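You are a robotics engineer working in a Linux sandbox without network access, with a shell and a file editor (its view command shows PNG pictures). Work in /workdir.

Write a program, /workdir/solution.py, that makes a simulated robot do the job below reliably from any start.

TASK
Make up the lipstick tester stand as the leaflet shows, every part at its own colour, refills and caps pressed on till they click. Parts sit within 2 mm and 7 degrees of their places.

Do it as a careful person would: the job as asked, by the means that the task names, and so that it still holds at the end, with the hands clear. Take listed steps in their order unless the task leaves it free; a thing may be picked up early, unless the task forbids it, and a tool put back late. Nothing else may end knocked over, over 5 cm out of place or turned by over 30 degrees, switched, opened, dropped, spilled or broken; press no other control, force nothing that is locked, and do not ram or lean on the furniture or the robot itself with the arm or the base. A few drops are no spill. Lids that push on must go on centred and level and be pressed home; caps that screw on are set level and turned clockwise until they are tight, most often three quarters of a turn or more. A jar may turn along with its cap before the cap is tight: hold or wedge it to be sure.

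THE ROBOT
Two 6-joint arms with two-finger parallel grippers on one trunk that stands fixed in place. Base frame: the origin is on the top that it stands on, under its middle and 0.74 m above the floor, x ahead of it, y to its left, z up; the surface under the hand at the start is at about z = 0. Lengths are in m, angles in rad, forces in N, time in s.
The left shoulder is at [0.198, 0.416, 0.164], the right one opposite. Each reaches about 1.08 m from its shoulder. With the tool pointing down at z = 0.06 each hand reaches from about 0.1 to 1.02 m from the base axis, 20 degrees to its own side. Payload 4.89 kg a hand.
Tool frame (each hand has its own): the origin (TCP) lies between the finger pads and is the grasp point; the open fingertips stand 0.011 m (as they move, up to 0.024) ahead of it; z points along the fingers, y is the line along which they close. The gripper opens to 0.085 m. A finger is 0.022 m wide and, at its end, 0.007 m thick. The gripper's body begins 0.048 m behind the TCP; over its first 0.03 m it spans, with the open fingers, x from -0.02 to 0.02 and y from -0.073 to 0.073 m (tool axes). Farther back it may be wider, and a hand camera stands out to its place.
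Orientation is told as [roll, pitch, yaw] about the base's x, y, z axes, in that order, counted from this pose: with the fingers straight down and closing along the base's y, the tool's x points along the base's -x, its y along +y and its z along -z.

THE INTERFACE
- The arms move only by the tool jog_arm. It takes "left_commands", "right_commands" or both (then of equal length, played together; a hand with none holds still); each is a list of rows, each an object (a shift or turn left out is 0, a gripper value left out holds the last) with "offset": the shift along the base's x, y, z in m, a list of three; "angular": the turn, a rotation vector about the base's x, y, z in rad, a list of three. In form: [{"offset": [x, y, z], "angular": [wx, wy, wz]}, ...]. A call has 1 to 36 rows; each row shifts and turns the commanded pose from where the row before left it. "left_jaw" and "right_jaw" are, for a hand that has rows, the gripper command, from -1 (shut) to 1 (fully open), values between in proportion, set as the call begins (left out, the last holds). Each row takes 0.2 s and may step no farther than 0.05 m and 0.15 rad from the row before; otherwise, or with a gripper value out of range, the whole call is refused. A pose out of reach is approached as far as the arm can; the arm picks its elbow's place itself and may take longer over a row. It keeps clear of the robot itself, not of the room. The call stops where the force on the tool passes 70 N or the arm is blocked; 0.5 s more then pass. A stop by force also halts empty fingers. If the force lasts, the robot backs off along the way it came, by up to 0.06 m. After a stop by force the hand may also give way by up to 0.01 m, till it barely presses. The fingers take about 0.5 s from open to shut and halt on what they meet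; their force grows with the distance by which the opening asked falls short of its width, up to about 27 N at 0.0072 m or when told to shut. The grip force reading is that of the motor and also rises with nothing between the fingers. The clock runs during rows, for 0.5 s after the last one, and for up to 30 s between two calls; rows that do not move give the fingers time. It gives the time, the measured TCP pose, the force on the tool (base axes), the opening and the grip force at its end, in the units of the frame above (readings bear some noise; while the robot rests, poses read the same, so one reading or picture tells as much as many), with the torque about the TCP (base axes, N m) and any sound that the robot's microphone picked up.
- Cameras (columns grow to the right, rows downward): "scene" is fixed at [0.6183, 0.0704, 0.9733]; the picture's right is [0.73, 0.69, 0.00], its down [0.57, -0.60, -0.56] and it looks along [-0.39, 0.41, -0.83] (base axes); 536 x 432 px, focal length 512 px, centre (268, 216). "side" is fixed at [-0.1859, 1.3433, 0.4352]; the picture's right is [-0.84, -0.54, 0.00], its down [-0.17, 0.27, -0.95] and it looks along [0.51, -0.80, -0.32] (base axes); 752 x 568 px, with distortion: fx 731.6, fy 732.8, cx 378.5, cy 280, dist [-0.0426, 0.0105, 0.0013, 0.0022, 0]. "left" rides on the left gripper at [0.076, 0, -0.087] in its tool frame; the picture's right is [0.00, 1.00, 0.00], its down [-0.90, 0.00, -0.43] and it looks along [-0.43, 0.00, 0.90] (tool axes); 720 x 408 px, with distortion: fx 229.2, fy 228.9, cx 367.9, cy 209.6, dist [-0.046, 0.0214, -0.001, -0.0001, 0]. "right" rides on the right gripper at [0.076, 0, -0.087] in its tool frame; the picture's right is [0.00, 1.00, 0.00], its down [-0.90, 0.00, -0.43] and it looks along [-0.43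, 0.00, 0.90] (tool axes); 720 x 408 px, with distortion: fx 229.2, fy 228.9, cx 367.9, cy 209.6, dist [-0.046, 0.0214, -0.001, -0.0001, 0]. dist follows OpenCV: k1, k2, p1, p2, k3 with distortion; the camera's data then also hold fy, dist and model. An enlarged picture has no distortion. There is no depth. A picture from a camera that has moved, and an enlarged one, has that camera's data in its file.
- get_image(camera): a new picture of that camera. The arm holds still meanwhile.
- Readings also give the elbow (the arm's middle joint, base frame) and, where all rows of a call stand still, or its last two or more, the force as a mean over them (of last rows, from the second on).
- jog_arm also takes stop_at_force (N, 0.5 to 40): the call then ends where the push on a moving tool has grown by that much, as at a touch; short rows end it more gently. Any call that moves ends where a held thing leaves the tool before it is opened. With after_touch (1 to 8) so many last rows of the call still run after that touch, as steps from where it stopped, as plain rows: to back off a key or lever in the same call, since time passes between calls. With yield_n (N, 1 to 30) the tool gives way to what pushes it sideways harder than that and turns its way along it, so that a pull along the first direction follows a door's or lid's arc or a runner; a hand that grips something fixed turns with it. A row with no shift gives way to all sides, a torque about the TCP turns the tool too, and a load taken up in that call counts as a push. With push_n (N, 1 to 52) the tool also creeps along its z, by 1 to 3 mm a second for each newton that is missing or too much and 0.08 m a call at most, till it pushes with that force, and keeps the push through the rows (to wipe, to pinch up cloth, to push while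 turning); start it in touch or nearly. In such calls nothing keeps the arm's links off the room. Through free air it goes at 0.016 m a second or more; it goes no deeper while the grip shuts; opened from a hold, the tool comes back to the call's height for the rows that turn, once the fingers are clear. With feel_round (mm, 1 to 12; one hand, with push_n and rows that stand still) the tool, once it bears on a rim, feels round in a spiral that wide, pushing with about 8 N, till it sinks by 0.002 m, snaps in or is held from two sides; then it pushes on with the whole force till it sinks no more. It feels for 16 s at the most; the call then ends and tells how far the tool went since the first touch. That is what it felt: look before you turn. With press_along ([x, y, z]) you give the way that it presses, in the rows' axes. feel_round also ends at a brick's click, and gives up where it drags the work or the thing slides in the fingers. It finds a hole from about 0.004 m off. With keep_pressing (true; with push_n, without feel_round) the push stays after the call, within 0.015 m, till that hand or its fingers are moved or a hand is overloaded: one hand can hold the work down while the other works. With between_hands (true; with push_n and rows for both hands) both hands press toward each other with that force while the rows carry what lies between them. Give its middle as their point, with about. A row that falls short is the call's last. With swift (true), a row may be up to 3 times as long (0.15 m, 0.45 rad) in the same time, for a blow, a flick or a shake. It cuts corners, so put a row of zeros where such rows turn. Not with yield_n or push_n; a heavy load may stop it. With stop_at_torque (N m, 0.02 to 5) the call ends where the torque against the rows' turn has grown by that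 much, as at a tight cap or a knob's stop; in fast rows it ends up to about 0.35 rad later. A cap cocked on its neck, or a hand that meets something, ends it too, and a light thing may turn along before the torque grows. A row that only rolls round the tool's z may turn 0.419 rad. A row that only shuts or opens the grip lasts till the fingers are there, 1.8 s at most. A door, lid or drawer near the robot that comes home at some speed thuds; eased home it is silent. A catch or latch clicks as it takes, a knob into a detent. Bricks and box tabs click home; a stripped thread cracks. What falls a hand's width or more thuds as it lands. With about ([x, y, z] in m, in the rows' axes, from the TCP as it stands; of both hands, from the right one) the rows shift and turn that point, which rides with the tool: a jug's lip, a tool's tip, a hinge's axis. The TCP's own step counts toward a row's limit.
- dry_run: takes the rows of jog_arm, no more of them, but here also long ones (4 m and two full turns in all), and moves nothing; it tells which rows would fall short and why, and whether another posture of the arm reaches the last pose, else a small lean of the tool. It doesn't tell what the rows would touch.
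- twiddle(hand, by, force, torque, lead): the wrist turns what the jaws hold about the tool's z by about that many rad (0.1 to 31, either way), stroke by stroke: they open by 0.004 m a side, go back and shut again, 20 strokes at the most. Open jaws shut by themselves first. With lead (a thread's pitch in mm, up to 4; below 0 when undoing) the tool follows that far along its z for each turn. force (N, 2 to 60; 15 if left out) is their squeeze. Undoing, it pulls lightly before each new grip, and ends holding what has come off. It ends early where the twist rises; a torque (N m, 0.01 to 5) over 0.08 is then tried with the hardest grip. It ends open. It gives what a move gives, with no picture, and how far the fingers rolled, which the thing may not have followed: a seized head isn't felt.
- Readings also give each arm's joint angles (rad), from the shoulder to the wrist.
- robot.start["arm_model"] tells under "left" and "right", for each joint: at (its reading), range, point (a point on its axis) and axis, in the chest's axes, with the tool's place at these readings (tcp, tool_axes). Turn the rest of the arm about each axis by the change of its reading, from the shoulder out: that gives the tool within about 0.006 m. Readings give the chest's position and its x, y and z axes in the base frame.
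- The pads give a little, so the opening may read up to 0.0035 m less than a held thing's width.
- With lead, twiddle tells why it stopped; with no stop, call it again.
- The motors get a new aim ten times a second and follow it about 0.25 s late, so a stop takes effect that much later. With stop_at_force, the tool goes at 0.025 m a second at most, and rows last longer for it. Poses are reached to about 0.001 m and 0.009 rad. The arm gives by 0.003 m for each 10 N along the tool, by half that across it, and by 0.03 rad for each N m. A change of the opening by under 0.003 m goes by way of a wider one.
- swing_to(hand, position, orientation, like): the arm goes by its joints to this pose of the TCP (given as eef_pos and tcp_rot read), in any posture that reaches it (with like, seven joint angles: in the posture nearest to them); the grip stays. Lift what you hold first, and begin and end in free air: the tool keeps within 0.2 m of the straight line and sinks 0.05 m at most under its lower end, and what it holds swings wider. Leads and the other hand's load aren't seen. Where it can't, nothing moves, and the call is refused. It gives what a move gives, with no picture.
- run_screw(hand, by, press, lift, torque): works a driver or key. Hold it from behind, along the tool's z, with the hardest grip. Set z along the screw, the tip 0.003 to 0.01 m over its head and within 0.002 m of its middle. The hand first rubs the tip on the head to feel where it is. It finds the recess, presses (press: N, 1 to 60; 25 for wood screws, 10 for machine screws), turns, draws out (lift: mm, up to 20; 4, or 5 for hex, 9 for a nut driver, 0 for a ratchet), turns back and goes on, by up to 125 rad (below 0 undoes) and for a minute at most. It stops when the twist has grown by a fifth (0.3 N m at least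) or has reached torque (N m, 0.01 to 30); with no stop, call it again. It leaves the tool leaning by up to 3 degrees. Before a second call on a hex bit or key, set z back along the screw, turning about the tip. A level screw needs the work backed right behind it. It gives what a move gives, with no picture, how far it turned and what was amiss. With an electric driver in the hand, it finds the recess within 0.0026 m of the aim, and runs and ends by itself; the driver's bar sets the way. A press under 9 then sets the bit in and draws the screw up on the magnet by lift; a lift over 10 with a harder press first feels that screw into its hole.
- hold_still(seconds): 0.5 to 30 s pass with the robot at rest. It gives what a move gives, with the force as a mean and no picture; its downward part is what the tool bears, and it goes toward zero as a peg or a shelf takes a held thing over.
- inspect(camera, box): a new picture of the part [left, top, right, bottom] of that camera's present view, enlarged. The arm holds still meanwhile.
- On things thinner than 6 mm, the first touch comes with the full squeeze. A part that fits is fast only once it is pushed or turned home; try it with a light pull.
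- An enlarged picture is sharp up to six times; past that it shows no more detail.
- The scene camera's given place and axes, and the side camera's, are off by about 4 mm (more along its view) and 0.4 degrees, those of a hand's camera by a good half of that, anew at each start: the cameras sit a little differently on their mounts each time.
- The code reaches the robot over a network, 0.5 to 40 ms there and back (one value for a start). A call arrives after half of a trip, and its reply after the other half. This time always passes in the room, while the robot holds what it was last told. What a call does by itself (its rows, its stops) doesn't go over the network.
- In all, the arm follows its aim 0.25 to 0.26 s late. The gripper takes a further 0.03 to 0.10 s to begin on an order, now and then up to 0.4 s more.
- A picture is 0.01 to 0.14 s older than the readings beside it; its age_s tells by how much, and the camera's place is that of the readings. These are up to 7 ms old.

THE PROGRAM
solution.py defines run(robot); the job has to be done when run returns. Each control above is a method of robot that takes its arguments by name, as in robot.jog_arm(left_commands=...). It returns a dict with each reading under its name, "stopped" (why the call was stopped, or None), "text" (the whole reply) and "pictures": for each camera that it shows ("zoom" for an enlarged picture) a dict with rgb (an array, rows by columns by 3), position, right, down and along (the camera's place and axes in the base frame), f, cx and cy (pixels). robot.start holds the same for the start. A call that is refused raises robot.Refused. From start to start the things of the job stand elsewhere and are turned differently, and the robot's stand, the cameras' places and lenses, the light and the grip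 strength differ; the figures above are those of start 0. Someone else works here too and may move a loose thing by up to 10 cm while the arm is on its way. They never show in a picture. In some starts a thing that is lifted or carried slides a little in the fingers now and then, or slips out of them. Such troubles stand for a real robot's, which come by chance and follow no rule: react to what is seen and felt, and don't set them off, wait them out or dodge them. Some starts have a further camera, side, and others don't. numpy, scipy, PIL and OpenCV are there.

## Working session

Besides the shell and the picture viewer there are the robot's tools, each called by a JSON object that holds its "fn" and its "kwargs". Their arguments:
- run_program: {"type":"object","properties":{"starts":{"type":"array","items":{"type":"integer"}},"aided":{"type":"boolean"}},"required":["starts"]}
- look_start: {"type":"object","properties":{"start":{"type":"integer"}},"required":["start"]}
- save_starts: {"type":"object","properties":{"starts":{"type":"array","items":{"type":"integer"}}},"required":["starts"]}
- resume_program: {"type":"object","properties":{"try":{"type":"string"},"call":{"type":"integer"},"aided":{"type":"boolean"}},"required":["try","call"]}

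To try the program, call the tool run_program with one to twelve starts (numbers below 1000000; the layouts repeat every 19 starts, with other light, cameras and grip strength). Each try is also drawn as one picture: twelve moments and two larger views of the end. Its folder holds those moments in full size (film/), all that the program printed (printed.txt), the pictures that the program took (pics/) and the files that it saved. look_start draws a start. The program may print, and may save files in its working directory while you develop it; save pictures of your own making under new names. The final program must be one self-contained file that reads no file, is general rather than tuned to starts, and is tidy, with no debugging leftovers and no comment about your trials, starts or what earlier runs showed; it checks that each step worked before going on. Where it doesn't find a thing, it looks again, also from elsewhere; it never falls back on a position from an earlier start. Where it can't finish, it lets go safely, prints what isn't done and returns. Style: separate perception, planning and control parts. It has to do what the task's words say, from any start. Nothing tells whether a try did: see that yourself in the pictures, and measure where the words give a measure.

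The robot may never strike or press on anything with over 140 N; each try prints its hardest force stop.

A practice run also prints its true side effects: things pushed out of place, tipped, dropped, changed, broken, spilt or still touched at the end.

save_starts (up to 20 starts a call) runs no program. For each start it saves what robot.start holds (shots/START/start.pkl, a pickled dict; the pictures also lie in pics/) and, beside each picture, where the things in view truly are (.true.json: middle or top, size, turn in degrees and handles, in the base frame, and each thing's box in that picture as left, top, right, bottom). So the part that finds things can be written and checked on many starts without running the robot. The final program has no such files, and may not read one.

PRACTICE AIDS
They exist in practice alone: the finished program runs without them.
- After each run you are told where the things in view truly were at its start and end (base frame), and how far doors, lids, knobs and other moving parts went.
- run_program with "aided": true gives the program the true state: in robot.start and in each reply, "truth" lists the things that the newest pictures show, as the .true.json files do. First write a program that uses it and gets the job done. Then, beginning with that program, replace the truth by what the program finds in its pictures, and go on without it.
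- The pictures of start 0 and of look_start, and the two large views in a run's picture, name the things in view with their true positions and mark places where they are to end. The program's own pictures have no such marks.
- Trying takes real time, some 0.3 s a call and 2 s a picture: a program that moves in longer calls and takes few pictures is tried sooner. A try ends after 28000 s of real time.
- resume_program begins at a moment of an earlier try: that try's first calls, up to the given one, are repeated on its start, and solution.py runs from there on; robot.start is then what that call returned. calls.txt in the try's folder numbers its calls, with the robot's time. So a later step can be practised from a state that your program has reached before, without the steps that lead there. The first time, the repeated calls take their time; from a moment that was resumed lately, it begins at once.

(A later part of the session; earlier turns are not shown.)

```bash
cd /workdir && cat src/f_plan.py
```

```text
# ======================================================================================
# Planning
# ======================================================================================

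# The height on a part at which the pads begin, that of its axis as it lies, and the turns that leave it alike.
GRIP_FROM = {"case": 0.018, "refill": 0.0235, "cap": 0.018, "sign": 0.074}
LYING_HEIGHT = {"case": 0.011, "refill": 0.0105, "cap": 0.0105}
LIKE_TURNS = {"case": 4, "refill": 24, "cap": 24, "sign": 2}

# How much wider than a part the fingers open; how far before a grip they halt; how high a part is lined up.
WIDE, AJAR = 0.018, 0.009
HOVER, SAFE_HEIGHT = 0.06, 0.115

# Gaps to things on the table, and the cost of a pose by the number of them that it keeps.
MARGINS = (0.0, 0.003, 0.006, 0.009, 0.015, 0.024)
FINGER_COST = np.array([np.inf, 8, 3, 1.2, 0.5, 0.1, 0])
BODY_COST = np.array([np.inf, 20, 8, 3, 1.5, 0.4, 0])
SET_DOWN_COST, LAY_DOWN_COST = 5.0, 15.0


@functools.lru_cache(maxsize=64)
def hand_skin(opening):
    """Points on the fingers, and on the rest of the hand."""
    solids = hand_solids(opening)
    return (np.concatenate([s.skin(0.005) for s in solids if s.high > -0.025]),
            np.concatenate([s.skin(0.011) for s in solids if s.high <= -0.025]))


@dataclass(eq=False)
class Hold:
    """A way to hold a part.

    It has the tool's pose in the part's frame, the opening in the grip and on the way there, a cost for its risk,
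    the number of like poses round the part's axis, and whether the part can be pressed home in it.
    """
    pose: np.ndarray
    width: float
    opening: float
    doubt: float
    turns: int
    lean: float
    bite: float
    fits: bool

    @property
    def overlap(self):
        """How far the pads' farthest corner reaches past the part's axis."""
        lean = np.radians(self.lean)
        return PAD_HALF_WIDTH * abs(np.cos(lean)) + self.bite * abs(np.sin(lean))


def make_hold(part, lean, bite=0.009, start=None, play=WIDE, askew=False):
    """The tool leans about its closing line; the pads begin at a height on the part and bite so far past its axis."""
    kind, rotation = part.kind, turn(np.radians(lean) * Y) @ DOWN
    height = (start or GRIP_FROM[kind]) + bite * abs(rotation[2, 2]) + PAD_HALF_WIDTH * abs(rotation[0, 2])
    pose = frame(height * Z + (bite - tip_reach(WIDTH[kind])) * rotation[:, 2], rotation)
    shallow = max(0.009 - bite - 0.008 * abs(rotation[2, 2]) * (abs(lean) > 42), 0)
    edge_on = kind == "sign" and lean > -5
    doubt = 200 * shallow + 20 * (0.009 - bite) + 200 * (WIDE - play) + askew * (3 + 1000 * (0.009 - bite)) + bool(start) + 2 * edge_on
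    opening = WIDTH[kind] * (1.4 if askew else 1) + play
    fits = not start and not askew and -30 <= lean <= 76 and bite > (-0.005 if kind == "case" else 0)
    return Hold(pose, WIDTH[kind], opening, doubt, 24 if askew else LIKE_TURNS[kind], lean, bite, fits)


def usual_holds(part):
    """Holds from which a part can be pressed home."""
    leans = (0, 10, -10, 20, -20, 30, -30, 40) + (() if part.kind == "sign" else (50, 60, 68, 75, -45, -55))
    bites = (0.009,) if part.tilt < 0.3 or part.kind == "sign" else (0.009, 0.006, 0.004, 0.0025, 0.001)
    return [make_hold(part, lean, bite) for lean in leans for bite in bites]


def corner_holds(sign, play=WIDE, higher=0.0):
    """Holds all along the sign's top edge and round its upper corners."""
    return [replace(hold, pose=shifted(hold.pose, aside * X + higher * Z), doubt=hold.doubt + 20 * abs(aside) + 200 * higher, fits=True)
            for hold in (make_hold(sign, lean, play=play) for lean in range(-60, 91, 15))
            for aside in (-0.052, -0.03, 0, 0.03, 0.052) if aside * hold.lean > 0 or abs(hold.lean) <= 30]


def awkward_holds(part):
    """Holds for a part that is hard to get at; most are only good for moving it to a better place."""
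    if part.kind == "sign":
        return corner_holds(part) + corner_holds(part, AJAR) + corner_holds(part, AJAR, 0.01)
    if part.tilt < 0.3:
        ways = list(itertools.product((-45, -30, -15, 0, 15, 30, 40, 50, 60), (WIDE, AJAR)))
        holds = [make_hold(part, lean, bite, None, play) for lean, play in ways for bite in (0.009, 0.005, 0.001, -0.004, -0.0065)]
        if part.kind == "case":
            return holds + [make_hold(part, lean, bite, None, play, True) for lean, play in ways for bite in (0.009, 0.001)]
        return [hold for hold in holds if hold.overlap > 0.0035]
    if part.tilt > np.pi - 0.3:
        return [make_hold(part, side * lean, bite, start, play) for side in (1, -1) for lean in (120, 132, 144, 162, 180)
                for bite in (0.009, 0.004, 0.001) for start in (0.002, 0.008) for play in (WIDE, AJAR)]
    return [make_hold(part, side * lean, bite, start, play) for side in (1, -1) for lean in range(28, 156, 8)
            for bite in (0.008, 0.004, 0.001, -0.001) for start in (None, 0.016, 0.010, 0.004) for play in (WIDE, AJAR)]


def endwise_holds(part):
    """Holds by the two ends, for a part that lies along something; for a refill they are the last resort."""
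    length = HEIGHT[part.kind]
    return [Hold(frame(length / 2 * Z + (bite - tip_reach(length)) * X + aside * Y, np.array([side * Y, side * Z, X]).T),
                 length, length + play, 2 + 200 * (WIDE - play) + 20 * (part.kind == "refill"), 24, 0, bite, False)
            for side in (1, -1) for aside in (0, 0.007, -0.007) for bite in (0.006, 0.002) for play in (WIDE, AJAR)]


def sign_touches():
    """Ways to press on the lying sign with the open fingers: the tool's pose and the tips in its frame, and a cost."""
    places = [(0, 0, yaw) for yaw in range(0, 360, 30)]
    places += [(side * 0.036, 0, yaw) for side in (1, -1) for yaw in (0, 180)]
    places += [(0, side * 0.056, yaw) for side in (1, -1) for yaw in (90, 270)]
    for (x, y, yaw), lean in itertools.product(places, np.radians([0, 20, -20, 35, -35])):
        touch = np.linalg.inv(flat_sign(0 * X, 0.0)) @ pointing_down((x, y, WIDTH["sign"]), np.radians(yaw))
        tool = touch @ frame(0 * X, turn(lean * Y)) @ frame((np.sign(lean) * PAD_HALF_WIDTH, 0, -tip_reach(FULL_OPENING)))
        doubt = 0.5 * bool(x or y) + 3 * abs(lean) + 1.5 * (not y) * np.sin(np.radians(yaw)) ** 2
        yield tool, carry(touch, np.array([0.046 * Y, -0.046 * Y])), doubt


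def span(part, tool):
    """How far apart a part keeps the fingers."""
    return (HEIGHT if abs(part.pose[:3, 2] @ tool[:3, 1]) > 0.85 else WIDTH)[part.kind]


def fills(opening, part, tool):
    """Whether the opening is what it should be with this part between the fingers."""
    return max(span(part, tool) - 0.0055, 0.0015) < opening < span(part, tool) + 0.011


def ways_to_hold(part):
    """Families of holds, the better ones first, each with the part as the closing fingers will turn it."""
    yield part, usual_holds(part)
    yield part, awkward_holds(part)
    if part.kind != "sign" and abs(part.pose[2, 2]) < 0.6:
        yield replace(part), endwise_holds(part)
    if part.kind != "sign" and abs(part.pose[2, 2]) < 0.2:
        for skew in np.radians([20, -20, 40, -40]):
            play = AJAR + (2 * PAD_HALF_WIDTH * abs(np.sin(skew)) + WIDTH[part.kind]) / np.cos(skew) - WIDTH[part.kind]
            start = HEIGHT[part.kind] / 2 - PAD_HALF_WIDTH + 0.003 * (part.kind == "refill")
            holds = [replace(make_hold(part, side * lean, bite, start, play), doubt=3 + 5 * abs(skew))
                     for side in (1, -1) for lean in range(28, 156, 8) for bite in (0.005, 0.001)]
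            yield replace(part, pose=nudged(part, np.r_[0 * X, skew * Z])), holds


def like_poses(part, count):
    """The poses that differ from a part's own by equal turns about its axis."""
    return part.pose @ standing(np.zeros(3), np.arange(count) * 2 * np.pi / count)


def backed(poses, distance):
    """Tool poses drawn back along the fingers."""
    return poses @ frame(-distance * Z)


def rise(part):
    """How far a part has to go straight up to come free."""
    return 0.012 if part.corners[:, 2].min() < 0.003 else 0.03


def clamped(part, tool, opening):
    """A part as the closing fingers leave it: midway between them and square to them, or a case by two corners."""
    inside = np.linalg.inv(tool) @ part.pose
    if span(part, tool) > WIDTH[part.kind]:
        return replace(part, pose=shifted(part.pose, tool[:3, 1] * ((origin(tool) - part.middle) @ tool[:3, 1])))
    axis = unit(inside[:3, 2] * (1, 0, 1))
    squared = frame(carry(inside, HEIGHT[part.kind] / 2 * Z[None])[0] * (1, 0, 1) - HEIGHT[part.kind] / 2 * axis,
                    np.stack([np.cross(Y, axis), Y, axis], -1))
    askew = part.kind == "case" and part.tilt < 0.3 and opening > WIDTH["case"] + 0.005
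    return replace(part, pose=tool @ squared @ standing(np.zeros(3), askew * np.pi / 4))


def nearest_like(goal, pose):
    """Of the poses that look the same as a goal, the one nearest to this pose."""
    spin = bearing((axes(goal.pose).T @ axes(pose))[:, 1]) - np.pi / 2
    spin -= wrap(spin, 2 * np.pi / LIKE_TURNS[goal.kind]) * (goal.kind in ("case", "sign"))
    return goal.pose @ standing(np.zeros(3), spin)


def load_points(part, tool):
    """Points on a held part, in the tool's frame."""
    return carry(np.linalg.inv(tool), part.skin(0.008))


def survey_pose(base, reach, azimuth, height):
    """The tool pointing down, with the wide side of the picture along the arm."""
    return pointing_down(base * (1, 1, 0) + reach * heading(azimuth) + height * Z, azimuth - np.pi / 2)


def next_part(scene, base, setbacks):
    """The part to do next: of the first unfinished step, the one with the fewest setbacks and the nearest seat.

    A cap that will stand in the shoulder's way goes last in its step.
    """
    def rank(key):
        reach = norm((scene.seat(*key).middle - base)[:2])
        return setbacks[key] // 3, key[0] == "cap" and reach < 0.21, reach
    return next((min(set(step) - scene.seated, key=rank) for step in STEPS if not scene.seated.issuperset(step)), None)


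class Planner:
    """Chooses grasps, places and routes that keep clear of the robot's body and of what stands on the table."""

    def __init__(self, arm, others, scene, part_key=None):
        self.arm, self.others, self.scene = arm, others, scene
        self.heights, self.rests = scene.relief(part_key), {}
        self.grown = np.array([cv2.dilate(self.heights, disc(margin)) for margin in MARGINS + (0.045,)])
        points = np.concatenate([thing.skin(0.015) for thing in scene.things(part_key)])
        self.tall = points[(points[:, 2] > 0.07) & (norm(points - arm.base) < 0.3)]
        extremes = np.percentile(np.argwhere(scene.table)[:, ::-1], (0.1, 99.9), 0)
        self.bounds = TABLE_GRID.low + TABLE_GRID.cell * extremes

    def room(self, points, layers=slice(len(MARGINS))):
        """How many of the margins all points (in the last but one axis) keep."""
        cells = np.clip(np.int32(TABLE_GRID.cells(points) + 0.5), 0, np.array(TABLE_GRID.shape[::-1]) - 1)
        return (points[..., 2] > self.grown[layers][:, cells[..., 1], cells[..., 0]] + 0.0012).all(-1).sum(0)

    def shoulder_cost(self, q, points):
        """The shoulder hangs low over the table, so it must keep off tall things near the arm's base."""
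        gap = self.arm.shoulder_gap(q, points)
        return np.where(gap > 0.002, 5 * ramp(gap, 0.022, 0.002), np.inf)

    def elbow_cost(self, q):
        """The camera does not see what stands on the floor behind the arm, so the elbow should stay near the table."""
        ends = np.stack(self.arm.capsules(q)[5][:2], -2)[..., :2]
        return 14 * ramp(abs(ends - np.clip(ends, *self.bounds)).sum(-1).max(-1), 0.2, 0.28) ** 2

    def cost(self, poses, opening, load=None):
        """What each tool pose costs for being near to things; infinite where it is not allowed."""
        fingers, body = hand_skin(round(opening, 3))
        cost = np.full(len(poses), np.inf)
        outposts = np.concatenate([square(PAD_HALF_WIDTH, opening / 2 + out) + (tip_reach(opening) - back) * Z
                                   for out, back in ((0, 0), (0.008, 0), (0.015, 0.01), (0.03, 0.036))])
        index = np.flatnonzero(self.room(carry(poses, outposts), slice(1)))
        if len(index) > 600:
            for some in np.array_split(index, len(index) // 300):
                cost[some] = self.cost(poses[some], opening, load)
            return cost
        q = self.arm.joints(poses[index])
        gap = self.arm.clearance(np.nan_to_num(q, nan=9.0), opening, self.others)
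        index, q, gap = (a[gap > 0.003] for a in (index, q, gap))
        wrist = np.concatenate([np.linspace(a, b, 5, axis=-2) - r * Z for a, b, r in self.arm.capsules(q)[6:9]], -2)
        cost[index] = (2 * ramp(gap, 0.025, 0.007) + 8 * ramp(gap, 0.007, 0.003) + self.shoulder_cost(q, self.tall) + self.elbow_cost(q)
                       + np.where(self.room(wrist, slice(-1, None)), 0, np.inf) + BODY_COST[self.room(carry(poses[index], body))])
        if load is not None:
            cost[index] += self.shoulder_cost(q, carry(poses[index], load))
            fingers = np.concatenate([fingers, load])
        cost[index] += FINGER_COST[self.room(carry(poses[index], fingers))]
        return cost

    def worst(self, stages):
        """The greatest cost of each candidate over several stages, each given as poses and opening."""
        cost = np.zeros(len(stages[0][0]))
        for poses, opening in stages:
            good = np.isfinite(cost)
            cost[good] = np.maximum(cost[good], self.cost(poses[good], opening))
        return cost

    def sight(self, poses, thing):
        """For each tool pose, the share of a thing's upper half that the camera sees past the other things."""
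        points = np.linspace(thing.middle, thing.ends[1], 3)
        lines = np.linspace(points, carry(poses, CAMERA_EYE[None]), 90, axis=-2)
        return self.room(lines[..., 5:, :], slice(1)).mean(-1)

    def effort(self, poses, q):
        """A small cost for leaning the tool and for moving the joints far."""
        lean = np.arccos(np.clip(-poses[:, 2, 2], -1, 1))
        return lean + 0.5 * ramp(-poses[:, 2, 0], 0, 1) + 0.15 * np.nan_to_num(abs(self.arm.joints(poses) - q).max(-1))

    def picks(self, part, holds, q):
        """For each hold that can be had: its cost, the best tool pose for it, and the hold; the cheapest first."""
        found = []
        for width, opening, turns in sorted({(hold.width, hold.opening, hold.turns) for hold in holds}):
            group = [hold for hold in holds if (hold.width, hold.opening, hold.turns) == (width, opening, turns)]
            poses = (like_poses(part, turns) @ np.array([hold.pose for hold in group])[:, None]).reshape(-1, 4, 4)
            stages = [(poses, opening), (poses, width), (shifted(poses, rise(part) * Z), width)]
            stages += [(backed(poses, HOVER * share), opening) for share in (0.3, 0.6, 1)]
            cost = self.worst(stages) + self.effort(poses, q)
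            good = np.isfinite(cost)
            cost[good] += 1.5 * (1 - self.sight(poses[good], part))
            found += [(costs.min() + hold.doubt, options[costs.argmin()], hold) for hold, costs, options
                      in zip(group, cost.reshape(-1, turns), poses.reshape(-1, turns, 4, 4)) if np.isfinite(costs.min())]
        return sorted(found, key=lambda pick: pick[0])

    def lowering(self, part, goals, hold, lift, q):
        """The cost of lowering a held part to each of these goals, letting go and rising again."""
        poses, opening = goals @ hold, span(part, part.pose @ hold) + AJAR
        return self.worst([(shifted(poses, lift * share * Z), opening) for share in (0, 0.3, 0.6, 1)]) + self.effort(poses, q)

    def fitting(self, part, hold, q):
        """The cost of pressing a held part home, and the best pose of the part for that."""
        goals = like_poses(self.scene.seat(*part.key), LIKE_TURNS[part.kind])
        cost = self.lowering(part, goals, hold, SAFE_HEIGHT - SEAT[part.kind], q)
        marks = carry(np.linalg.inv(shifted(goals @ hold, 0.03 * Z)), swatch_middles(self.scene.stand.pose)).reshape(-1, 3)
        hidden = np.any([solid.hides(CAMERA_EYE, marks, 0.005) for solid in hand_solids(WIDTH[part.kind])[1:]], 0)
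        cost += 0.3 * hidden.reshape(-1, 4).sum(1) + 2 * ramp(hold[2, 2], -0.6, -0.25)
        cost += self.shoulder_cost(np.nan_to_num(self.arm.joints(goals @ hold)), self.scene.seat(*part.key).skin(0.015))
        return cost.min(), goals[cost.argmin()]

    def pressing(self, part, q):
        """The best way to grip a part that stands in its seat, in the form that transfer gives."""
        play = WIDE if part.key == SIGN else AJAR
        picks = self.picks(part, [make_hold(part, lean, play=play) for lean in (0, 15, -15, 30, -30, 45)], q)
        return (*picks[0][1:], True) if picks else None

    def free_spots(self, near, count=5):
        """Places on the table with room all round, within easy reach, the nearest first."""
        room = cv2.distanceTransform(np.uint8(self.scene.table & (self.heights == 0)), cv2.DIST_L2, 5) * TABLE_GRID.cell
        cells = np.argwhere(room[::4, ::4] > 0.03) * 4
        points = np.c_[TABLE_GRID.low + TABLE_GRID.cell * cells[:, ::-1], np.zeros(len(cells))]
        reach = norm((points - self.arm.base)[:, :2])
        cost = norm(points - near) + 12 * np.maximum(0.08 - room[tuple(cells.T)], 0) + 5 * np.maximum(abs(reach - 0.36) - 0.1, 0)
        spots = []
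        for point in points[np.argsort(cost)[:800]]:
            if len(spots) < count and all(norm(point - spot) > 0.05 for spot in spots):
                spots.append(point)
        return spots

    def resting_poses(self, part, q):
        """Poses for a part on free spots: upright, lying and on its head, each with the cost of going on from there."""
        if part.key not in self.rests:
            places = np.reshape(self.free_spots(part.middle * (1, 1, 0)), (-1, 1, 3))
            spots = standing(places, np.radians(np.arange(0, 360, 15))).reshape(-1, 4, 4)
            level = frame(LYING_HEIGHT[part.kind] * Z - HEIGHT[part.kind] / 2 * X, turn(np.pi / 2 * Y))
            lying = (spots[:, None] @ level @ standing(np.zeros(3), np.arange(4) * np.pi / 2)).reshape(-1, 4, 4)
            upturned = spots @ frame(HEIGHT[part.kind] * Z, DOWN)
            hold = make_hold(part, 56, 0.0025)
            tools = lying @ hold.pose
            onward = self.worst([(backed(tools, far), hold.opening) for far in (0, HOVER)]) + self.effort(tools, q)
            costs = np.r_[np.zeros(len(spots)), LAY_DOWN_COST + onward.reshape(-1, 4).min(1).repeat(4),
                          np.full(len(spots), 3 * LAY_DOWN_COST)]
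            self.rests[part.key] = np.concatenate([spots, lying, upturned]), costs
        return self.rests[part.key]

    def setting_down(self, part, hold, q):
        """The cost of putting a held part on a free spot, and its pose there."""
        goals, onward = self.resting_poses(part, q)
        cost = self.lowering(part, goals, hold, 0.04, q) + onward
        return (cost.min(), goals[cost.argmin()]) if len(goals) else (np.inf, None)

    def transfer(self, part, q, reluctance=0.0, homeward=True):
        """The best way to take a part: its cost, then the tool's pose, the hold and whether it can go straight home."""
        least, best, detour = np.inf, None, None
        for turned, holds in ways_to_hold(part):
            picks = self.picks(turned, holds, q) if least > SET_DOWN_COST + 3 + LAY_DOWN_COST * (turned is not part) else []
            for cost, pose, hold in picks:
                if homeward and hold.fits and cost < least:
                    cost += self.fitting(part, hold.pose, self.arm.joints(pose))[0]
                    if cost < least:
                        least, best = cost, (pose, hold, True)
            if part.kind == "sign" or least < SET_DOWN_COST + 2:
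                continue
            if detour is None:
                upright = usual_holds(replace(part, pose=np.eye(4)))
                detour = SET_DOWN_COST + reluctance + min(20, *(self.fitting(part, hold.pose, q)[0] for hold in upright))
            unlike = {(pick[2].lean, pick[2].bite > 0.005): pick for pick in picks[::-1]}
            for cost, pose, hold in sorted(unlike.values(), key=lambda pick: pick[0]):
                if cost + detour < least:
                    cost += detour + self.setting_down(part, hold.pose, self.arm.joints(pose))[0]
                    if cost < least:
                        least, best = cost, (pose, hold, False)
        return least, best

    def blocker(self, part, q):
        """The loose neighbour most in the way of taking a part, if it could be taken without such neighbours."""
        near = [other for other in self.scene.loose.values()
                if other.key != part.key and other.kind != "sign" and norm(other.middle - part.middle) < 0.12]
        rest = {key: other for key, other in self.scene.loose.items() if other not in near}
        plan = near and Planner(self.arm, self.others, replace(self.scene, loose=rest), part.key).transfer(part, q)[1]
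        if not plan:
            return None
        hand = carry(plan[0], np.concatenate(hand_skin(round(plan[1].opening, 3))))
        return min(near, key=lambda other: segment_distance(hand, *other.ends).min())

    def overhang_cost(self, sign, poses, q):
        """The cost of taking the sign home from each of these poses, in which it lies out over the table's edge."""
        cost = np.full(len(poses), np.inf)
        for hold in corner_holds(sign):
            tools = (poses[:, None] @ like_poses(replace(sign, pose=np.eye(4)), 2) @ hold.pose).reshape(-1, 4, 4)
            taking = self.worst([(backed(tools, far), hold.opening) for far in (0, -0.005, HOVER)]).reshape(-1, 2).min(1)
            if np.isfinite(taking).any():
                cost = np.minimum(cost, taking + hold.doubt + self.fitting(sign, hold.pose, q)[0])
        return cost

    def slide_tolls(self, yaws, rows, columns, places):
        """What it costs the lying sign to pass each of some places on the table, at each heading."""
        reach, inward = norm((places - self.arm.base)[..., :2]), places[..., 0] - self.bounds[0, 0]
        toll = 1 + 4 * ramp(reach, 0.26, 0.19)
        toll += 50 * (ramp(reach, 0.19, 0.17) + ramp(reach, 0.66, 0.72) + ramp(inward, 0.12, 0.06))
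        toll += 2 * (cv2.dilate(self.heights, disc(0.11)) > 0.09)[rows, columns]
        offsets = np.stack(np.meshgrid(*[np.arange(-32, 33) * TABLE_GRID.cell] * 2, [0]), -1)[:, :, 0]
        covers = [(abs(offsets @ heading(yaw)) < 0.05) & (abs(offsets @ heading(yaw + np.pi / 2)) < 0.07) for yaw in yaws]
        taken = np.float32(self.grown[2] > 0)
        return toll + 3 * np.sqrt([abs(cv2.filter2D(taken, -1, np.float32(cover))[rows, columns]) for cover in covers])

    def slide_path(self, sign, q):
        """Poses in which a fallen sign slides to the table's left edge, where the fingers can take it; or None."""
        yaws, top = np.radians(np.arange(0, 360, 15)), bearing(sign.pose[:3, 2])
        rows, columns = np.mgrid[self.scene.edge_row - 6:0:-4, :TABLE_GRID.shape[1]:4]
        places = np.stack([columns, rows, 0 * rows], -1) * TABLE_GRID.cell + np.r_[TABLE_GRID.low, 0]
        toll = self.slide_tolls(yaws, rows, columns, places)
        total = np.full(toll.shape, np.inf)
        total[np.argmin(abs(wrap(yaws - top)))].flat[np.argmin(norm(places - sign.middle))] = 0
        for _ in range(120):
            slid = ndimage.minimum_filter(total, (1, 3, 3))
            total = np.minimum(total, np.minimum(slid, ndimage.minimum_filter1d(slid, 3, 0, mode="wrap") + 0.9) + toll)
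        handy = (abs(places[0, :, 0] - self.arm.base[0] - 0.36) < 0.14) & (np.arange(rows.shape[1]) % 2 == 0)
        ends = np.argwhere(np.isfinite(total[:, 0]) & handy)
        overhanging = flat_sign(places[0, ends[:, 1]], yaws[ends[:, 0]])
        cost = 0.03 * total[:, 0][tuple(ends.T)] + self.overhang_cost(sign, overhanging, q)
        if not np.isfinite(cost).any():
            return None
        nodes, steps = [np.insert(ends[cost.argmin()], 1, 0)], np.array(list(itertools.product((-1, 0, 1), repeat=3)))
        while total[tuple(nodes[-1])] > 0:
            near = nodes[-1] + steps
            near = np.c_[near[:, 0] % len(yaws), np.clip(near[:, 1:], 0, np.array(rows.shape) - 1)]
            nodes.append(near[np.argmin(total[tuple(near.T)] + 0.9 * abs(steps[:, 0]) + 0.02 * norm(steps))])
        return np.array([flat_sign(sign.middle, top)] + [flat_sign(places[r, c], yaws[k]) for k, r, c in nodes[-2::-1]])

    def dragging(self, sign, path):
        """Tool poses that press on the sign with the open fingertips and take it as far along a path as they can."""
        best, edge = (np.inf, []), TABLE_GRID.point(self.scene.edge_row, 0)[1]
        face = sign.pose[:3, 1] / sign.pose[2, 1]
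        for press, tips, doubt in sign_touches():
            tools, tips = path @ press, carry(path, tips)
            levels = sign.middle[2] - (tips[0] - sign.middle)[:, :2] @ face[:2]
            high = max(levels.max() - WIDTH["sign"] / 2, 0) * (norm(origin(path) - origin(path[0])) < 0.06)
            cost = self.cost(shifted(tools, high[:, None] * Z + 0.002 * Z), FULL_OPENING)
            jumps = np.r_[0, abs(np.diff(self.arm.joints(tools), axis=0)).max(1)]
            borne = (tips[..., 1].max(1) < edge + 0.03) & (tips[..., 1].min(1) < edge - 0.012)
            count = np.logical_and.accumulate((cost < 9) & (jumps < 1) & borne).sum()
            if count > 1:
                worth = cost[:count].max() + 2 * (len(path) - count) + 300 * np.ptp(levels) + doubt
                best = min(best, (worth, shifted(tools[:count], high[0] * Z)), key=lambda b: b[0])
        return best[1]

    def climbs(self, pose, height, opening, load):
        """The best way from a pose up to where the hand and its load pass over everything, and its cost."""
        points = np.concatenate(hand_skin(round(opening, 3)) + (() if load is None else (load,)))
        up = max(0.0, height - carry(pose, points)[:, 2].min())
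        out = unit((origin(pose) - self.arm.base) * (1, 1, 0))
        ways = [between(pose, shifted(pose, up * Z + far * out), 8) for far in (0, 0.03, 0.06, 0.1, 0.15, -0.04, -0.08)]
        ways += [between(pose, backed(pose, far), 8) for far in (0.06, 0.12) if far * -pose[2, 2] >= up]
        costs = self.cost(np.concatenate(ways), opening, load).reshape(len(ways), 8)
        reached = np.isfinite(self.arm.joints(np.array(ways))).all(-1)
        stuck = np.logical_and.accumulate(np.isinf(costs), 1) & (np.arange(8) < 5) & reached
        costs = np.where(stuck, 100, costs)[:, 1:].mean(1) + 2 * norm(origin(np.array(ways)[:, -1]) - origin(pose))
        return ways[costs.argmin()], costs.min()

    def route(self, start, goal, opening, load=None):
        """Legs of tool poses from start to goal: straight if it is near, else up, across by the joints and down."""
        direct = between(start, goal, 8)
        if norm(origin(goal) - origin(start)) < 0.07 and norm(rotvec(axes(goal) @ axes(start).T)) < 0.5:
            if np.isfinite(self.cost(direct[1:], opening, load)).all():
                return [direct]
        best = (np.inf, None)
        for height in (SAFE_HEIGHT + 0.015, 0.18, 0.24, 0.30):
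            (up, first), (down, last) = (self.climbs(pose, height, opening, load) for pose in (start, goal))
            if not np.isfinite(first + last):
                continue
            ends = self.arm.joints(np.array([up[-1], down[-1]]))
            for stops in self.detours(ends, height):
                across = self.arm.links(np.concatenate([np.linspace(a, b, int(abs(b - a).max() / 0.05) + 2)[1:]
                                                        for a, b in zip(stops, stops[1:])]))["pose"]
                cost = self.cost(across, opening, load).max() + 0.3 * len(stops) + 5 * height
                best = min(best, (cost, [up, across, between(down[-1], goal, 8)]), key=lambda b: b[0])
                if best[0] < 3.5:
                    return best[1]
        return best[1]

    def detours(self, ends, height):
        """Joint postures to pass through: none, then ones with the tool upright at an easy reach."""
        yield ends
        for reach in (0.32, 0.42):
            easy = self.arm.joints(pointing_down(self.arm.base * (1, 1, 0) + reach * X + (height + 0.07) * Z, 0.0))
            first, last = (np.r_[end[0], easy[1:5], end[5]] for end in ends)
            yield ends[0], (first + last) / 2, ends[1]
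            yield ends[0], first, last, ends[1]

    def viewpoints(self, thing, opening, q, count, height, load=None):
        """Tool poses from which the camera looks down on a thing from different sides."""
        point = thing.middle
        yaws, aside = combinations(np.radians(np.arange(0, 360, 20)), (0.0, 0.06, 0.12, 0.18))
        out = unit((point - self.arm.base) * (1, 1, 0))
        poses = pointing_down(point * (1, 1, 0) + height * Z + aside[:, None] * out + 0.02 * heading(yaws), yaws)
        if thing.kind == "sign":
            poses, aside = np.concatenate([poses @ frame(side * Y) for side in (0.11, -0.11)]), np.tile(aside, 2)
        eyes = carry(poses, CAMERA_EYE[None])[:, 0]
        toward_fingers = -dot(poses[:, :3, 0], unit(point - eyes))
        cost = (self.cost(poses, opening, load) + self.effort(poses, q) + 10 * aside
                + 12 * ramp(toward_fingers, 0.45, 0.65) + 5 * (1 - self.sight(poses, thing)))
        chosen = []
        while len(chosen) < count and np.isfinite(cost.min()):
            chosen.append(poses[cost.argmin()])
            cost = cost + 6 * ramp(norm(eyes - eyes[cost.argmin()]), 0.15, 0.0)
        return chosen
```

```bash
cd /workdir && cat src/g_hand.py; sed -n 1,330p src/h_job.py
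```

```text
# ======================================================================================
# Control
# ======================================================================================

# Lengths of a row of jog_arm.
FAST, GENTLE, SLOW, CREEP = 0.045, 0.02, 0.005, 0.001

# The idle arm's first five joints.
PARKED = np.array([0.5, 0.0, 1.05, 2.62, np.pi / 2])


class Trouble(Exception):
    """A step did not go as planned; the robot has to look again."""


class Hand:
    """One arm with its gripper and its camera."""

    def __init__(self, robot, name):
        self.robot, self.name, self.arm = robot, name, Arm(name, robot.start)
        self.reply, self.clicked = robot.start, False
        self.aim = self.pose
        self.camera = Camera(robot.start["pictures"][name], self.pose)

    @property
    def pose(self):
        rotation = Rotation.from_euler("xyz", self.reply[self.name + "_tcp_rot"]).as_matrix() @ DOWN
        return frame(self.reply[self.name + "_eef_pos"], rotation)

    @property
    def q(self):
        return np.array(self.reply[self.name + "_joint angles"])[Arm.JOINTS]

    @property
    def opening(self):
        return self.reply[self.name + "_gripper_width"]

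    @property
    def force(self):
        return np.array(self.reply[self.name + "_force"])

    @property
    def balked(self):
        """Whether the robot would not go on with the last move."""
        return any("out of reach" in key for key in self.reply)

    def play(self, rows, **options):
        """Runs rows of jog_arm; tells whether they ran to their end."""
        for first in range(0, len(rows), 36):
            try:
                self.reply = self.robot.jog_arm(**{self.name + "_commands": rows[first:first + 36]}, **options)
            except self.robot.Refused as refusal:
                self.aim = self.pose
                raise Trouble("a move was refused") from refusal
            self.clicked |= any(sound in str(self.reply.get("heard")) for sound in ("snap", "click"))
            if self.reply["stopped"] or self.balked:
                self.aim = self.pose
                return False
        return True

    def rows_along(self, path, step):
        """Rows of even length that lead from the present aim through the poses of a path."""
        poses = np.concatenate([self.aim[None], path])
        shifts, turns = np.diff(origin(poses), axis=0), rotvec(axes(poses[1:]) @ np.swapaxes(axes(poses[:-1]), 1, 2))
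        done = np.r_[0, np.cumsum(np.maximum(norm(shifts) / step, norm(turns) / min(0.14, 0.03 + 4 * step)) + 1e-9)]
        at = np.interp(np.linspace(0, done[-1], int(done[-1]) + 2), done, np.arange(len(poses)))
        leg = np.minimum(at.astype(int), len(path) - 1)
        share = (at - leg)[:, None]
        places, rotations = origin(poses[leg]) + share * shifts[leg], turn(share * turns[leg]) @ axes(poses[leg])
        self.aim = path[-1]
        offsets, spins = np.diff(places, axis=0), rotvec(rotations[1:] @ np.swapaxes(rotations[:-1], 1, 2))
        return [{"offset": offset.tolist(), "angular": spin.tolist()} for offset, spin in zip(offsets, spins)]

    def travel(self, legs):
        """Moves through free air, gently on the legs up and down and fast across; tells whether it arrived."""
        rows = []
        for k, leg in enumerate(legs):
            rows += self.rows_along(leg, FAST if k == 1 else GENTLE) + [{}]
        miss = norm(origin(self.pose) - origin(self.aim)) if self.play(rows) else np.inf
        if miss > 0.003:
            self.aim = self.pose
        return miss < 0.012

    def swing(self, *goals):
        """Moves through free air by the joints."""
        stops = self.arm.joints(np.array([self.aim, *goals]))
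        path = self.arm.links(np.concatenate([np.linspace(a, b, 30)[1:] for a, b in zip(stops, stops[1:])]))["pose"]
        return self.play(self.rows_along(path, FAST) + [{}])

    def shift_to(self, goal, step, **options):
        """Moves straight to a pose, and learns from where the tool ends how it follows its aim."""
        arrived = self.play(self.rows_along(goal[None], step), **options)
        miss = origin(self.pose) - origin(goal)
        if arrived and step <= SLOW and norm(self.force) < 4:
            self.aim = frame(origin(goal) + (0.3 if norm(miss) < 0.003 else 1) * miss, axes(self.pose))
        return arrived

    def straighten(self):
        """Turns the tool a little toward upright, which takes the hand away from the arm's own links."""
        spin = 0.25 * np.cross(self.aim[:3, 2], -Z)
        self.shift_to(frame(origin(self.aim) + 0.01 * Z, turn(spin) @ axes(self.aim)), SLOW, stop_at_force=4)

    def feel_round(self):
        """With the held part bearing on a rim, feels round for the hole."""
        self.play([{}] * 3, push_n=8, feel_round=5, press_along=[0, 0, -1])
        self.aim = self.pose

    def drag(self, path):
        """Leads the tool through some poses while it presses down on what lies under it, and lifts it off."""
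        self.play([{}] * 3 + self.rows_along(path, 2 * SLOW), push_n=14, press_along=[0, 0, -1], stop_at_force=25)
        self.play([{"offset": [0, 0, GENTLE]}] * 2 + [{}])
        self.aim = self.pose

    def set_opening(self, opening):
        self.play([{}, {}], **{self.name + "_jaw": float(np.clip(2 * opening / FULL_OPENING - 1, -1, 1))})

    def view(self, points=None):
        """A new picture: the whole one, or enlarged round some points of the room."""
        if points is None:
            picture = self.robot.get_image(camera=self.name)["pictures"][self.name]
        else:
            picture = self.robot.inspect(camera=self.name, box=self.box_round(points))["pictures"]["zoom"]
        return View(picture, self.pose, self.opening, self.camera, self.arm.capsules(self.q)[:5])

    def box_round(self, points):
        """The part of the camera's picture that holds some points of the room."""
        picture = self.robot.start["pictures"][self.name]
        size = np.array(picture["rgb"].shape[1::-1])
        inside = carry(np.linalg.inv(self.pose), points) - CAMERA_EYE
        seen = inside @ self.camera.mount
        pixels = picture["f"] * seen[:, :2] / np.maximum(seen[:, 2:], 0.02) + (picture["cx"], picture["cy"])
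        low, high = np.clip(pixels.min(0) - 14, 0, size), np.clip(pixels.max(0) + 14, 0, size)
        half = size / 2 * np.clip(((high - low) / size).max(), 0.33, 0.95)
        middle = np.clip((low + high) / 2, half, size - half)
        return [int(v) for v in np.r_[middle - half, middle + half]]


# Rings round the arm's base from which the table is surveyed: reach, height and bearings in degrees.
SURVEY_RINGS = ((0.30, 0.24, np.linspace(110, -85, 8)), (0.48, 0.30, np.linspace(-72, 75, 7)))
FAR_RING = (0.70, 0.30, (-48, -62))

# The forces at which one push after another stops while a part is pressed home.
PRESSES = (5, 12, 17, 24)
MOST_SETBACKS = 9


class NoHold(Trouble):
    """The fingers cannot get at a part."""


class Job:
    """The steps of the leaflet, each checked by eye and by feel."""

    def __init__(self, robot):
        self.hand, self.idle = Hand(robot, "left"), Hand(robot, "right")
        self.faults = (Trouble, robot.Refused, ValueError, IndexError, cv2.error)
        self.scene, self.others = None, TRUNK
        self.held, self.in_hand = None, None
        self.lost, self.setbacks, self.doubts, self.moves = set(), Counter(), Counter(), Counter()

    # ----- Looking

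    def park_idle_arm(self):
        """Raises the right arm out of the left one's way."""
        last = np.r_[PARKED, self.idle.q[5]]
        first = np.r_[self.idle.q[0], last[1:3], last[2] + 0.6, last[4:]]
        self.idle.swing(*self.idle.arm.links(np.array([first, last]))["pose"])
        self.others = TRUNK + self.idle.arm.capsules(self.idle.q)

    def ring_views(self, ring, earlier=()):
        """Views from a circle round the arm's base, as far as it lies over the table and can be reached."""
        reach, height, azimuths = ring
        views = []
        for azimuth in np.radians(azimuths):
            pose = survey_pose(self.hand.arm.base, reach, azimuth, height)
            below = origin(pose) * (1, 1, 0) + circle(0.08, 12)
            if self.scene:
                if not self.scene.on_table(origin(pose), 0.08) or not self.try_to_go(pose):
                    continue
            elif not earlier or max(view.sample("table", below).mean() for view in earlier) > 0.2:
                self.hand.swing(pose)
            else:
                continue
            views.append(self.hand.view())
        return views

    def views_of(self, thing, count, height, zoom=False):
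        """Views of a thing from several sides."""
        poses = self.planner(thing.key).viewpoints(thing, self.hand.opening, self.hand.q, count, height, self.load())
        return [self.hand.view(thing.corners if zoom else None) for pose in poses if self.try_to_go(pose)]

    def first_survey(self):
        """Finds the stand, the parts and the clutter, and calibrates the camera on the stand."""
        camera, base = self.hand.camera, self.hand.arm.base
        views = self.ring_views(SURVEY_RINGS[0])
        camera.balance(views)
        views += self.ring_views(SURVEY_RINGS[1], views)
        stand, colours = find_stand(views)
        if not stand:
            views += self.ring_views(FAR_RING, views)
            stand, colours = find_stand(views)
        if not stand:
            raise Trouble("the stand is not to be seen")
        stand = calibrate(camera, stand, best_views(views, stand.middle, 6))
        self.scene = survey_scene(views, stand, colours, [base, self.idle.arm.base])
        places = [(part.middle - base)[:2] for part in self.scene.loose.values()]
        if len(places) < sum(map(len, STEPS)) or any(norm(place) > 0.56 and place[1] < 0 for place in places):
            views += self.ring_views(FAR_RING)
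            self.scene = survey_scene(views, stand, colours, [base, self.idle.arm.base])
        close = self.views_of(stand, 3, 0.17, zoom=True)
        if all(see_stand(view, self.scene) for view in close):
            self.scene.stand = calibrate(camera, stand, close + best_views(views, stand.middle, 3))
        else:
            self.find_stand_again()

    def find_stand_again(self):
        """Looks down on the stand; tells whether it has moved."""
        last = self.scene.stand
        for count in (1, 3):
            stand = locate_stand(self.views_of(last, count, 0.24), self.scene)
            if stand:
                self.scene.stand = stand
                view = self.hand.view(stand.corners)
                self.scene.stand = see_stand(view, self.scene, self.held and self.carried) or stand
                return norm(stand.corners - last.corners).max() > 0.003
        raise Trouble("the stand is not to be seen")

    def finds(self, key, views, enough):
        """Notes the loose parts that some views show; tells whether this one is among them."""
        if len(views) < 2:
            return False
        found = [part for part in find_parts(views, self.scene)
                 if (part.score > enough if part.key == key else self.scene.is_news(part) and shown_whole(part, views))]
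        self.scene.note(found)
        return any(part.key == key for part in found)

    def finds_at(self, key, spot):
        """Looks closely at a place; tells whether this part is there."""
        if key == SIGN:
            views = self.views_of(spot, 4, 0.17, zoom=spot.score > 0.5)
            part = len(views) > 1 and find_fallen_sign(views, self.scene, spot.middle)
        else:
            views = self.views_of(spot, 3, 0.125, zoom=True)
            part = len(views) > 1 and key[0] == "cap" and find_upturned_cap(key[1], views, self.scene, spot.middle)
        if part and part.score > 0.55:
            self.scene.note([part])
            return True
        return key != SIGN and self.finds(key, views, 0.3)

    def search(self, key):
        """Looks for a part round where it was, then all over the table, and closely at all that may be it."""
        scene, last = self.scene, self.scene.loose.get(key)
        for everywhere in (False, True) if last else (True,):
            if everywhere:
                views = [view for ring in (*SURVEY_RINGS, FAR_RING) for view in self.ring_views(ring)]
            else:
                views = self.views_of(last, 4, 0.2)
            if len(views) < 2:
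                continue
            scene.stand = locate_stand(views, scene) or scene.stand
            if key[0] == "refill":
                scene.note_rack(find_rack(views))
            if self.finds(key, views, 0.55):
                return
            if key != SIGN and (everywhere or norm(last.middle - scene.seat(*key).middle) < 0.1):
                seated = see_seated(key, self.stand_views(), scene)
                if seated:
                    return scene.note([seated])
            for spot in leads(key, views, scene)[:3]:
                if self.finds_at(key, spot):
                    return scene.searched.clear()
                scene.searched.append(spot)
            if everywhere and self.finds(key, views, 0.25):
                return
        del scene.searched[:-6]
        raise Trouble("a part is not to be seen")

    def stand_views(self):
        """Close views of the stand and of all that is in it."""
        views = self.views_of(replace(self.scene.stand, kind="display"), 3, 0.19, zoom=True)
        seen = [see_stand(view, self.scene) for view in views]
        if not views or not all(seen):
            self.find_stand_again()
            return self.views_of(replace(self.scene.stand, kind="display"), 3, 0.19, zoom=True)
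        best = max(seen, key=lambda stand: stand.score * (stand is not self.scene.stand))
        self.scene.stand = fit_edges(best, views, "xyw", self.scene.fixtures()[1:])
        return views

    def review(self):
        """Looks whether all that was seated is still home; what is not has to be done again."""
        views, good = self.stand_views(), True
        for key in self.scene.topmost():
            seen = see_seated(key, views, self.scene)
            if not is_home(seen, self.scene) and self.doubts[key, "review"] < 2:
                self.doubts[key, "review"] += 1
                self.scene.loose[key] = seen or self.scene.seat(*key)
                self.scene.seated.remove(key)
                self.lost |= set() if seen else {key}
                good = False
        return good

    # ----- Moving

    def planner(self, key=None):
        return Planner(self.hand.arm, self.others, self.scene, key or (self.held.key if self.held else None))

    @property
    def carried(self):
        """The held part where it is now."""
        return replace(self.held, pose=self.hand.pose @ self.in_hand)

    def load(self):
        """Points on the held part in the tool's frame, or None."""
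        return load_points(self.carried, self.hand.pose) if self.held else None

    def try_to_go(self, goal):
        """Travels to a tool pose, if there is a free way."""
        legs = self.planner().route(self.hand.aim, goal, self.hand.opening, self.load())
        if legs:
            arrived = self.hand.travel(legs)
            self.check_grip()
            if not arrived:
                if self.hand.balked:
                    self.hand.straighten()
                raise Trouble("the arm did not get where it was sent")
        return bool(legs)

    def go(self, goal):
        """Travels to a tool pose."""
        if not self.try_to_go(goal):
            raise Trouble("there is no free way")

    def check_grip(self):
        """Notes where a part left the fingers, if it has."""
        if self.held and not fills(self.hand.opening, self.carried, self.hand.pose):
            part, self.held = self.carried, None
            floor = STAND_TOP * self.scene.stand.contains(part.middle * (1, 1, 0), 0.01)
            self.scene.loose[part.key] = replace(part, pose=shifted(part.pose, (floor - part.corners[:, 2].min()) * Z))
            self.hand.set_opening(span(part, self.hand.pose) + AJAR)
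            raise Trouble("the part is not in the fingers")

    def doubt(self, part, why):
        """Gives up an attempt over a doubtful picture; after two, a part that searches keep finding is trusted."""
        self.doubts[part.key, why] += 1
        if self.doubts[part.key, why] <= 2 or part.score < 0.45:
            if part.score < 0.45:
                self.scene.rejected.append(part)
            raise Trouble(why)
        return part

    # ----- Handling

    def approach(self, key, homeward):
        """Brings the open fingers before a part; gives it, the grip's pose and whether it can go straight home."""
        hand, part, views, examined = self.hand, self.scene.loose[key], [], key == SIGN
        for _ in range(5):
            planner = self.planner(key)
            if self.scene.over_seat(part):
                seat = self.scene.seat(*key)
                proud = (origin(part.pose) - origin(seat.pose)) * Z
                part = replace(part, pose=shifted(nearest_like(seat, part.pose), proud))
                plan = planner.pressing(part, hand.q)
            else:
                plan = planner.transfer(part, hand.q, 8.0 * self.moves[key], homeward)[1]
            if plan is None:
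                raise NoHold("there is no way to take the part")
            pose, hold, direct = plan
            if abs(hand.opening - hold.opening) > 0.002:
                hand.set_opening(hold.opening)
            if self.scene.over_seat(part) or not posture(part):
                self.go(backed(pose, HOVER))
                return part, pose, direct
            in_sight = planner.sight(backed(pose, HOVER)[None], part)[0] > 0.6
            lookouts = [] if in_sight else planner.viewpoints(part, hand.opening, hand.q, 1, 0.125)
            self.go(lookouts[0] if lookouts else backed(pose, HOVER))
            views.append(hand.view(None if key == SIGN else part.corners))
            seen = see_loose(part, views[-1], self.scene, views[:-1]) or self.doubt(part, "the part is not where it was")
            self.scene.note([replace(seen, score=part.score)])
            if seen.score < 0.6 and not examined:
                examined = True
                self.finds_at(key, seen)
            elif norm(seen.middle - part.middle) < 0.005 and norm(rotvec(axes(seen.pose) @ axes(part.pose).T)) < 0.15:
                if lookouts:
                    self.go(backed(pose, HOVER))
                return self.scene.loose[key], seen.pose @ np.linalg.inv(part.pose) @ pose, direct
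            part = self.scene.loose[key]
        raise Trouble("the part does not hold still")

    def grip(self, part, pose):
        """Closes the fingers on a part and sees how it sits in them; backs off if anything is amiss."""
        hand, opening = self.hand, self.hand.opening
        hand.shift_to(backed(pose, HOVER - 0.01), SLOW)
        try:
            if not hand.shift_to(backed(pose, 0.008), SLOW, stop_at_force=4) or not hand.shift_to(pose, 2 * CREEP, stop_at_force=4):
                if norm(origin(hand.pose) - origin(pose)) > 0.004:
                    raise Trouble("the fingers met something")
            hand.set_opening(0)
            if not fills(hand.opening, part, hand.pose):
                raise Trouble("the fingers did not close on the part")
            in_sight = posture(part) and self.planner(part.key).sight(hand.pose[None], part)[0] > 0.6
            part = clamped(part, hand.pose, hand.opening)
            if in_sight:
                part = see_gripped(part, hand.view(part.corners)) or self.doubt(part, "the part is not seen in the fingers")
            self.held, self.in_hand = part, np.linalg.inv(hand.pose) @ part.pose
        except Trouble:
            hand.set_opening(opening)
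            hand.shift_to(backed(pose, HOVER), SLOW)
            raise

    def look_at_held(self, view):
        """Learns from a view how the part now sits in the fingers."""
        seen = see_held(self.carried, view) or self.carried
        self.in_hand = np.linalg.inv(view.tool) @ seen.pose

    def let_go(self, lift):
        """Opens the fingers a little and draws them straight up, or straight back if one is under the part."""
        self.scene.loose[self.held.key] = self.carried
        self.lost.discard(self.held.key)
        self.hand.set_opening(max(self.hand.opening, span(self.carried, self.hand.pose)) + AJAR)
        self.held = None
        way = Z if abs(self.hand.aim[2, 1]) < 0.5 else -self.hand.aim[:3, 2]
        self.hand.shift_to(shifted(self.hand.aim, 0.015 * way), SLOW)
        self.hand.shift_to(shifted(self.hand.aim, (lift - 0.015) * way), GENTLE)

    def set_down(self):
        """Stands or lays the held part on a free spot of the table, or else puts it back where it was."""
        goal = self.held.pose
        if self.held.kind != "sign":
            cost, spot = self.planner().setting_down(self.carried, np.linalg.inv(self.in_hand), self.hand.q)
            goal = spot if np.isfinite(cost) else goal
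        self.moves[self.held.key] += 1
        self.go(shifted(goal, 0.04 * Z) @ np.linalg.inv(self.in_hand))
        self.look_at_held(self.hand.view(self.carried.corners))
        pose, part = goal @ np.linalg.inv(self.in_hand), replace(self.held, pose=goal)
        if self.hand.shift_to(shifted(pose, 0.008 * Z), SLOW, stop_at_force=3):
            self.hand.shift_to(shifted(pose, -0.018 * Z), CREEP, stop_at_force=2)
        self.let_go(0.04)
        self.scene.note([part])

    def line_up(self):
        """Brings the held part just over its seat; gives the tool's pose with the part home."""
        hand, kind, key = self.hand, self.held.kind, self.held.key
        goal, stand_checked = None, False
        for _ in range(8):
            hold = np.linalg.inv(self.in_hand)
            if goal is None:
                (cost, goal), height = self.planner().fitting(self.held, hold, hand.q), SAFE_HEIGHT
                if not np.isfinite(cost):
                    raise Trouble("the part cannot go home in this hold")
            pose = shifted(goal, (height - SEAT[kind]) * Z) @ hold
            if height == SAFE_HEIGHT:
                self.go(pose)
            else:
                hand.shift_to(frame(origin(pose) * (1, 1, 0) + origin(hand.aim)[2] * Z, axes(pose)), SLOW)
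                hand.shift_to(pose, SLOW, stop_at_force=4)
                self.check_grip()
            view = hand.view(np.concatenate([self.carried.corners, swatch_middles(self.scene.stand.pose)]))
            self.look_at_held(view)
            if key == SIGN and height == SAFE_HEIGHT:
                self.in_hand = np.linalg.inv(view.tool) @ by_its_end(self.carried, view).pose
            stand = see_stand(view, self.scene, self.carried)
            if not stand_checked and (stand is None or stand is self.scene.stand and height == SAFE_HEIGHT):
                stand_checked, goal = not self.find_stand_again(), None
                continue
            self.scene.stand = stand or self.scene.stand
```

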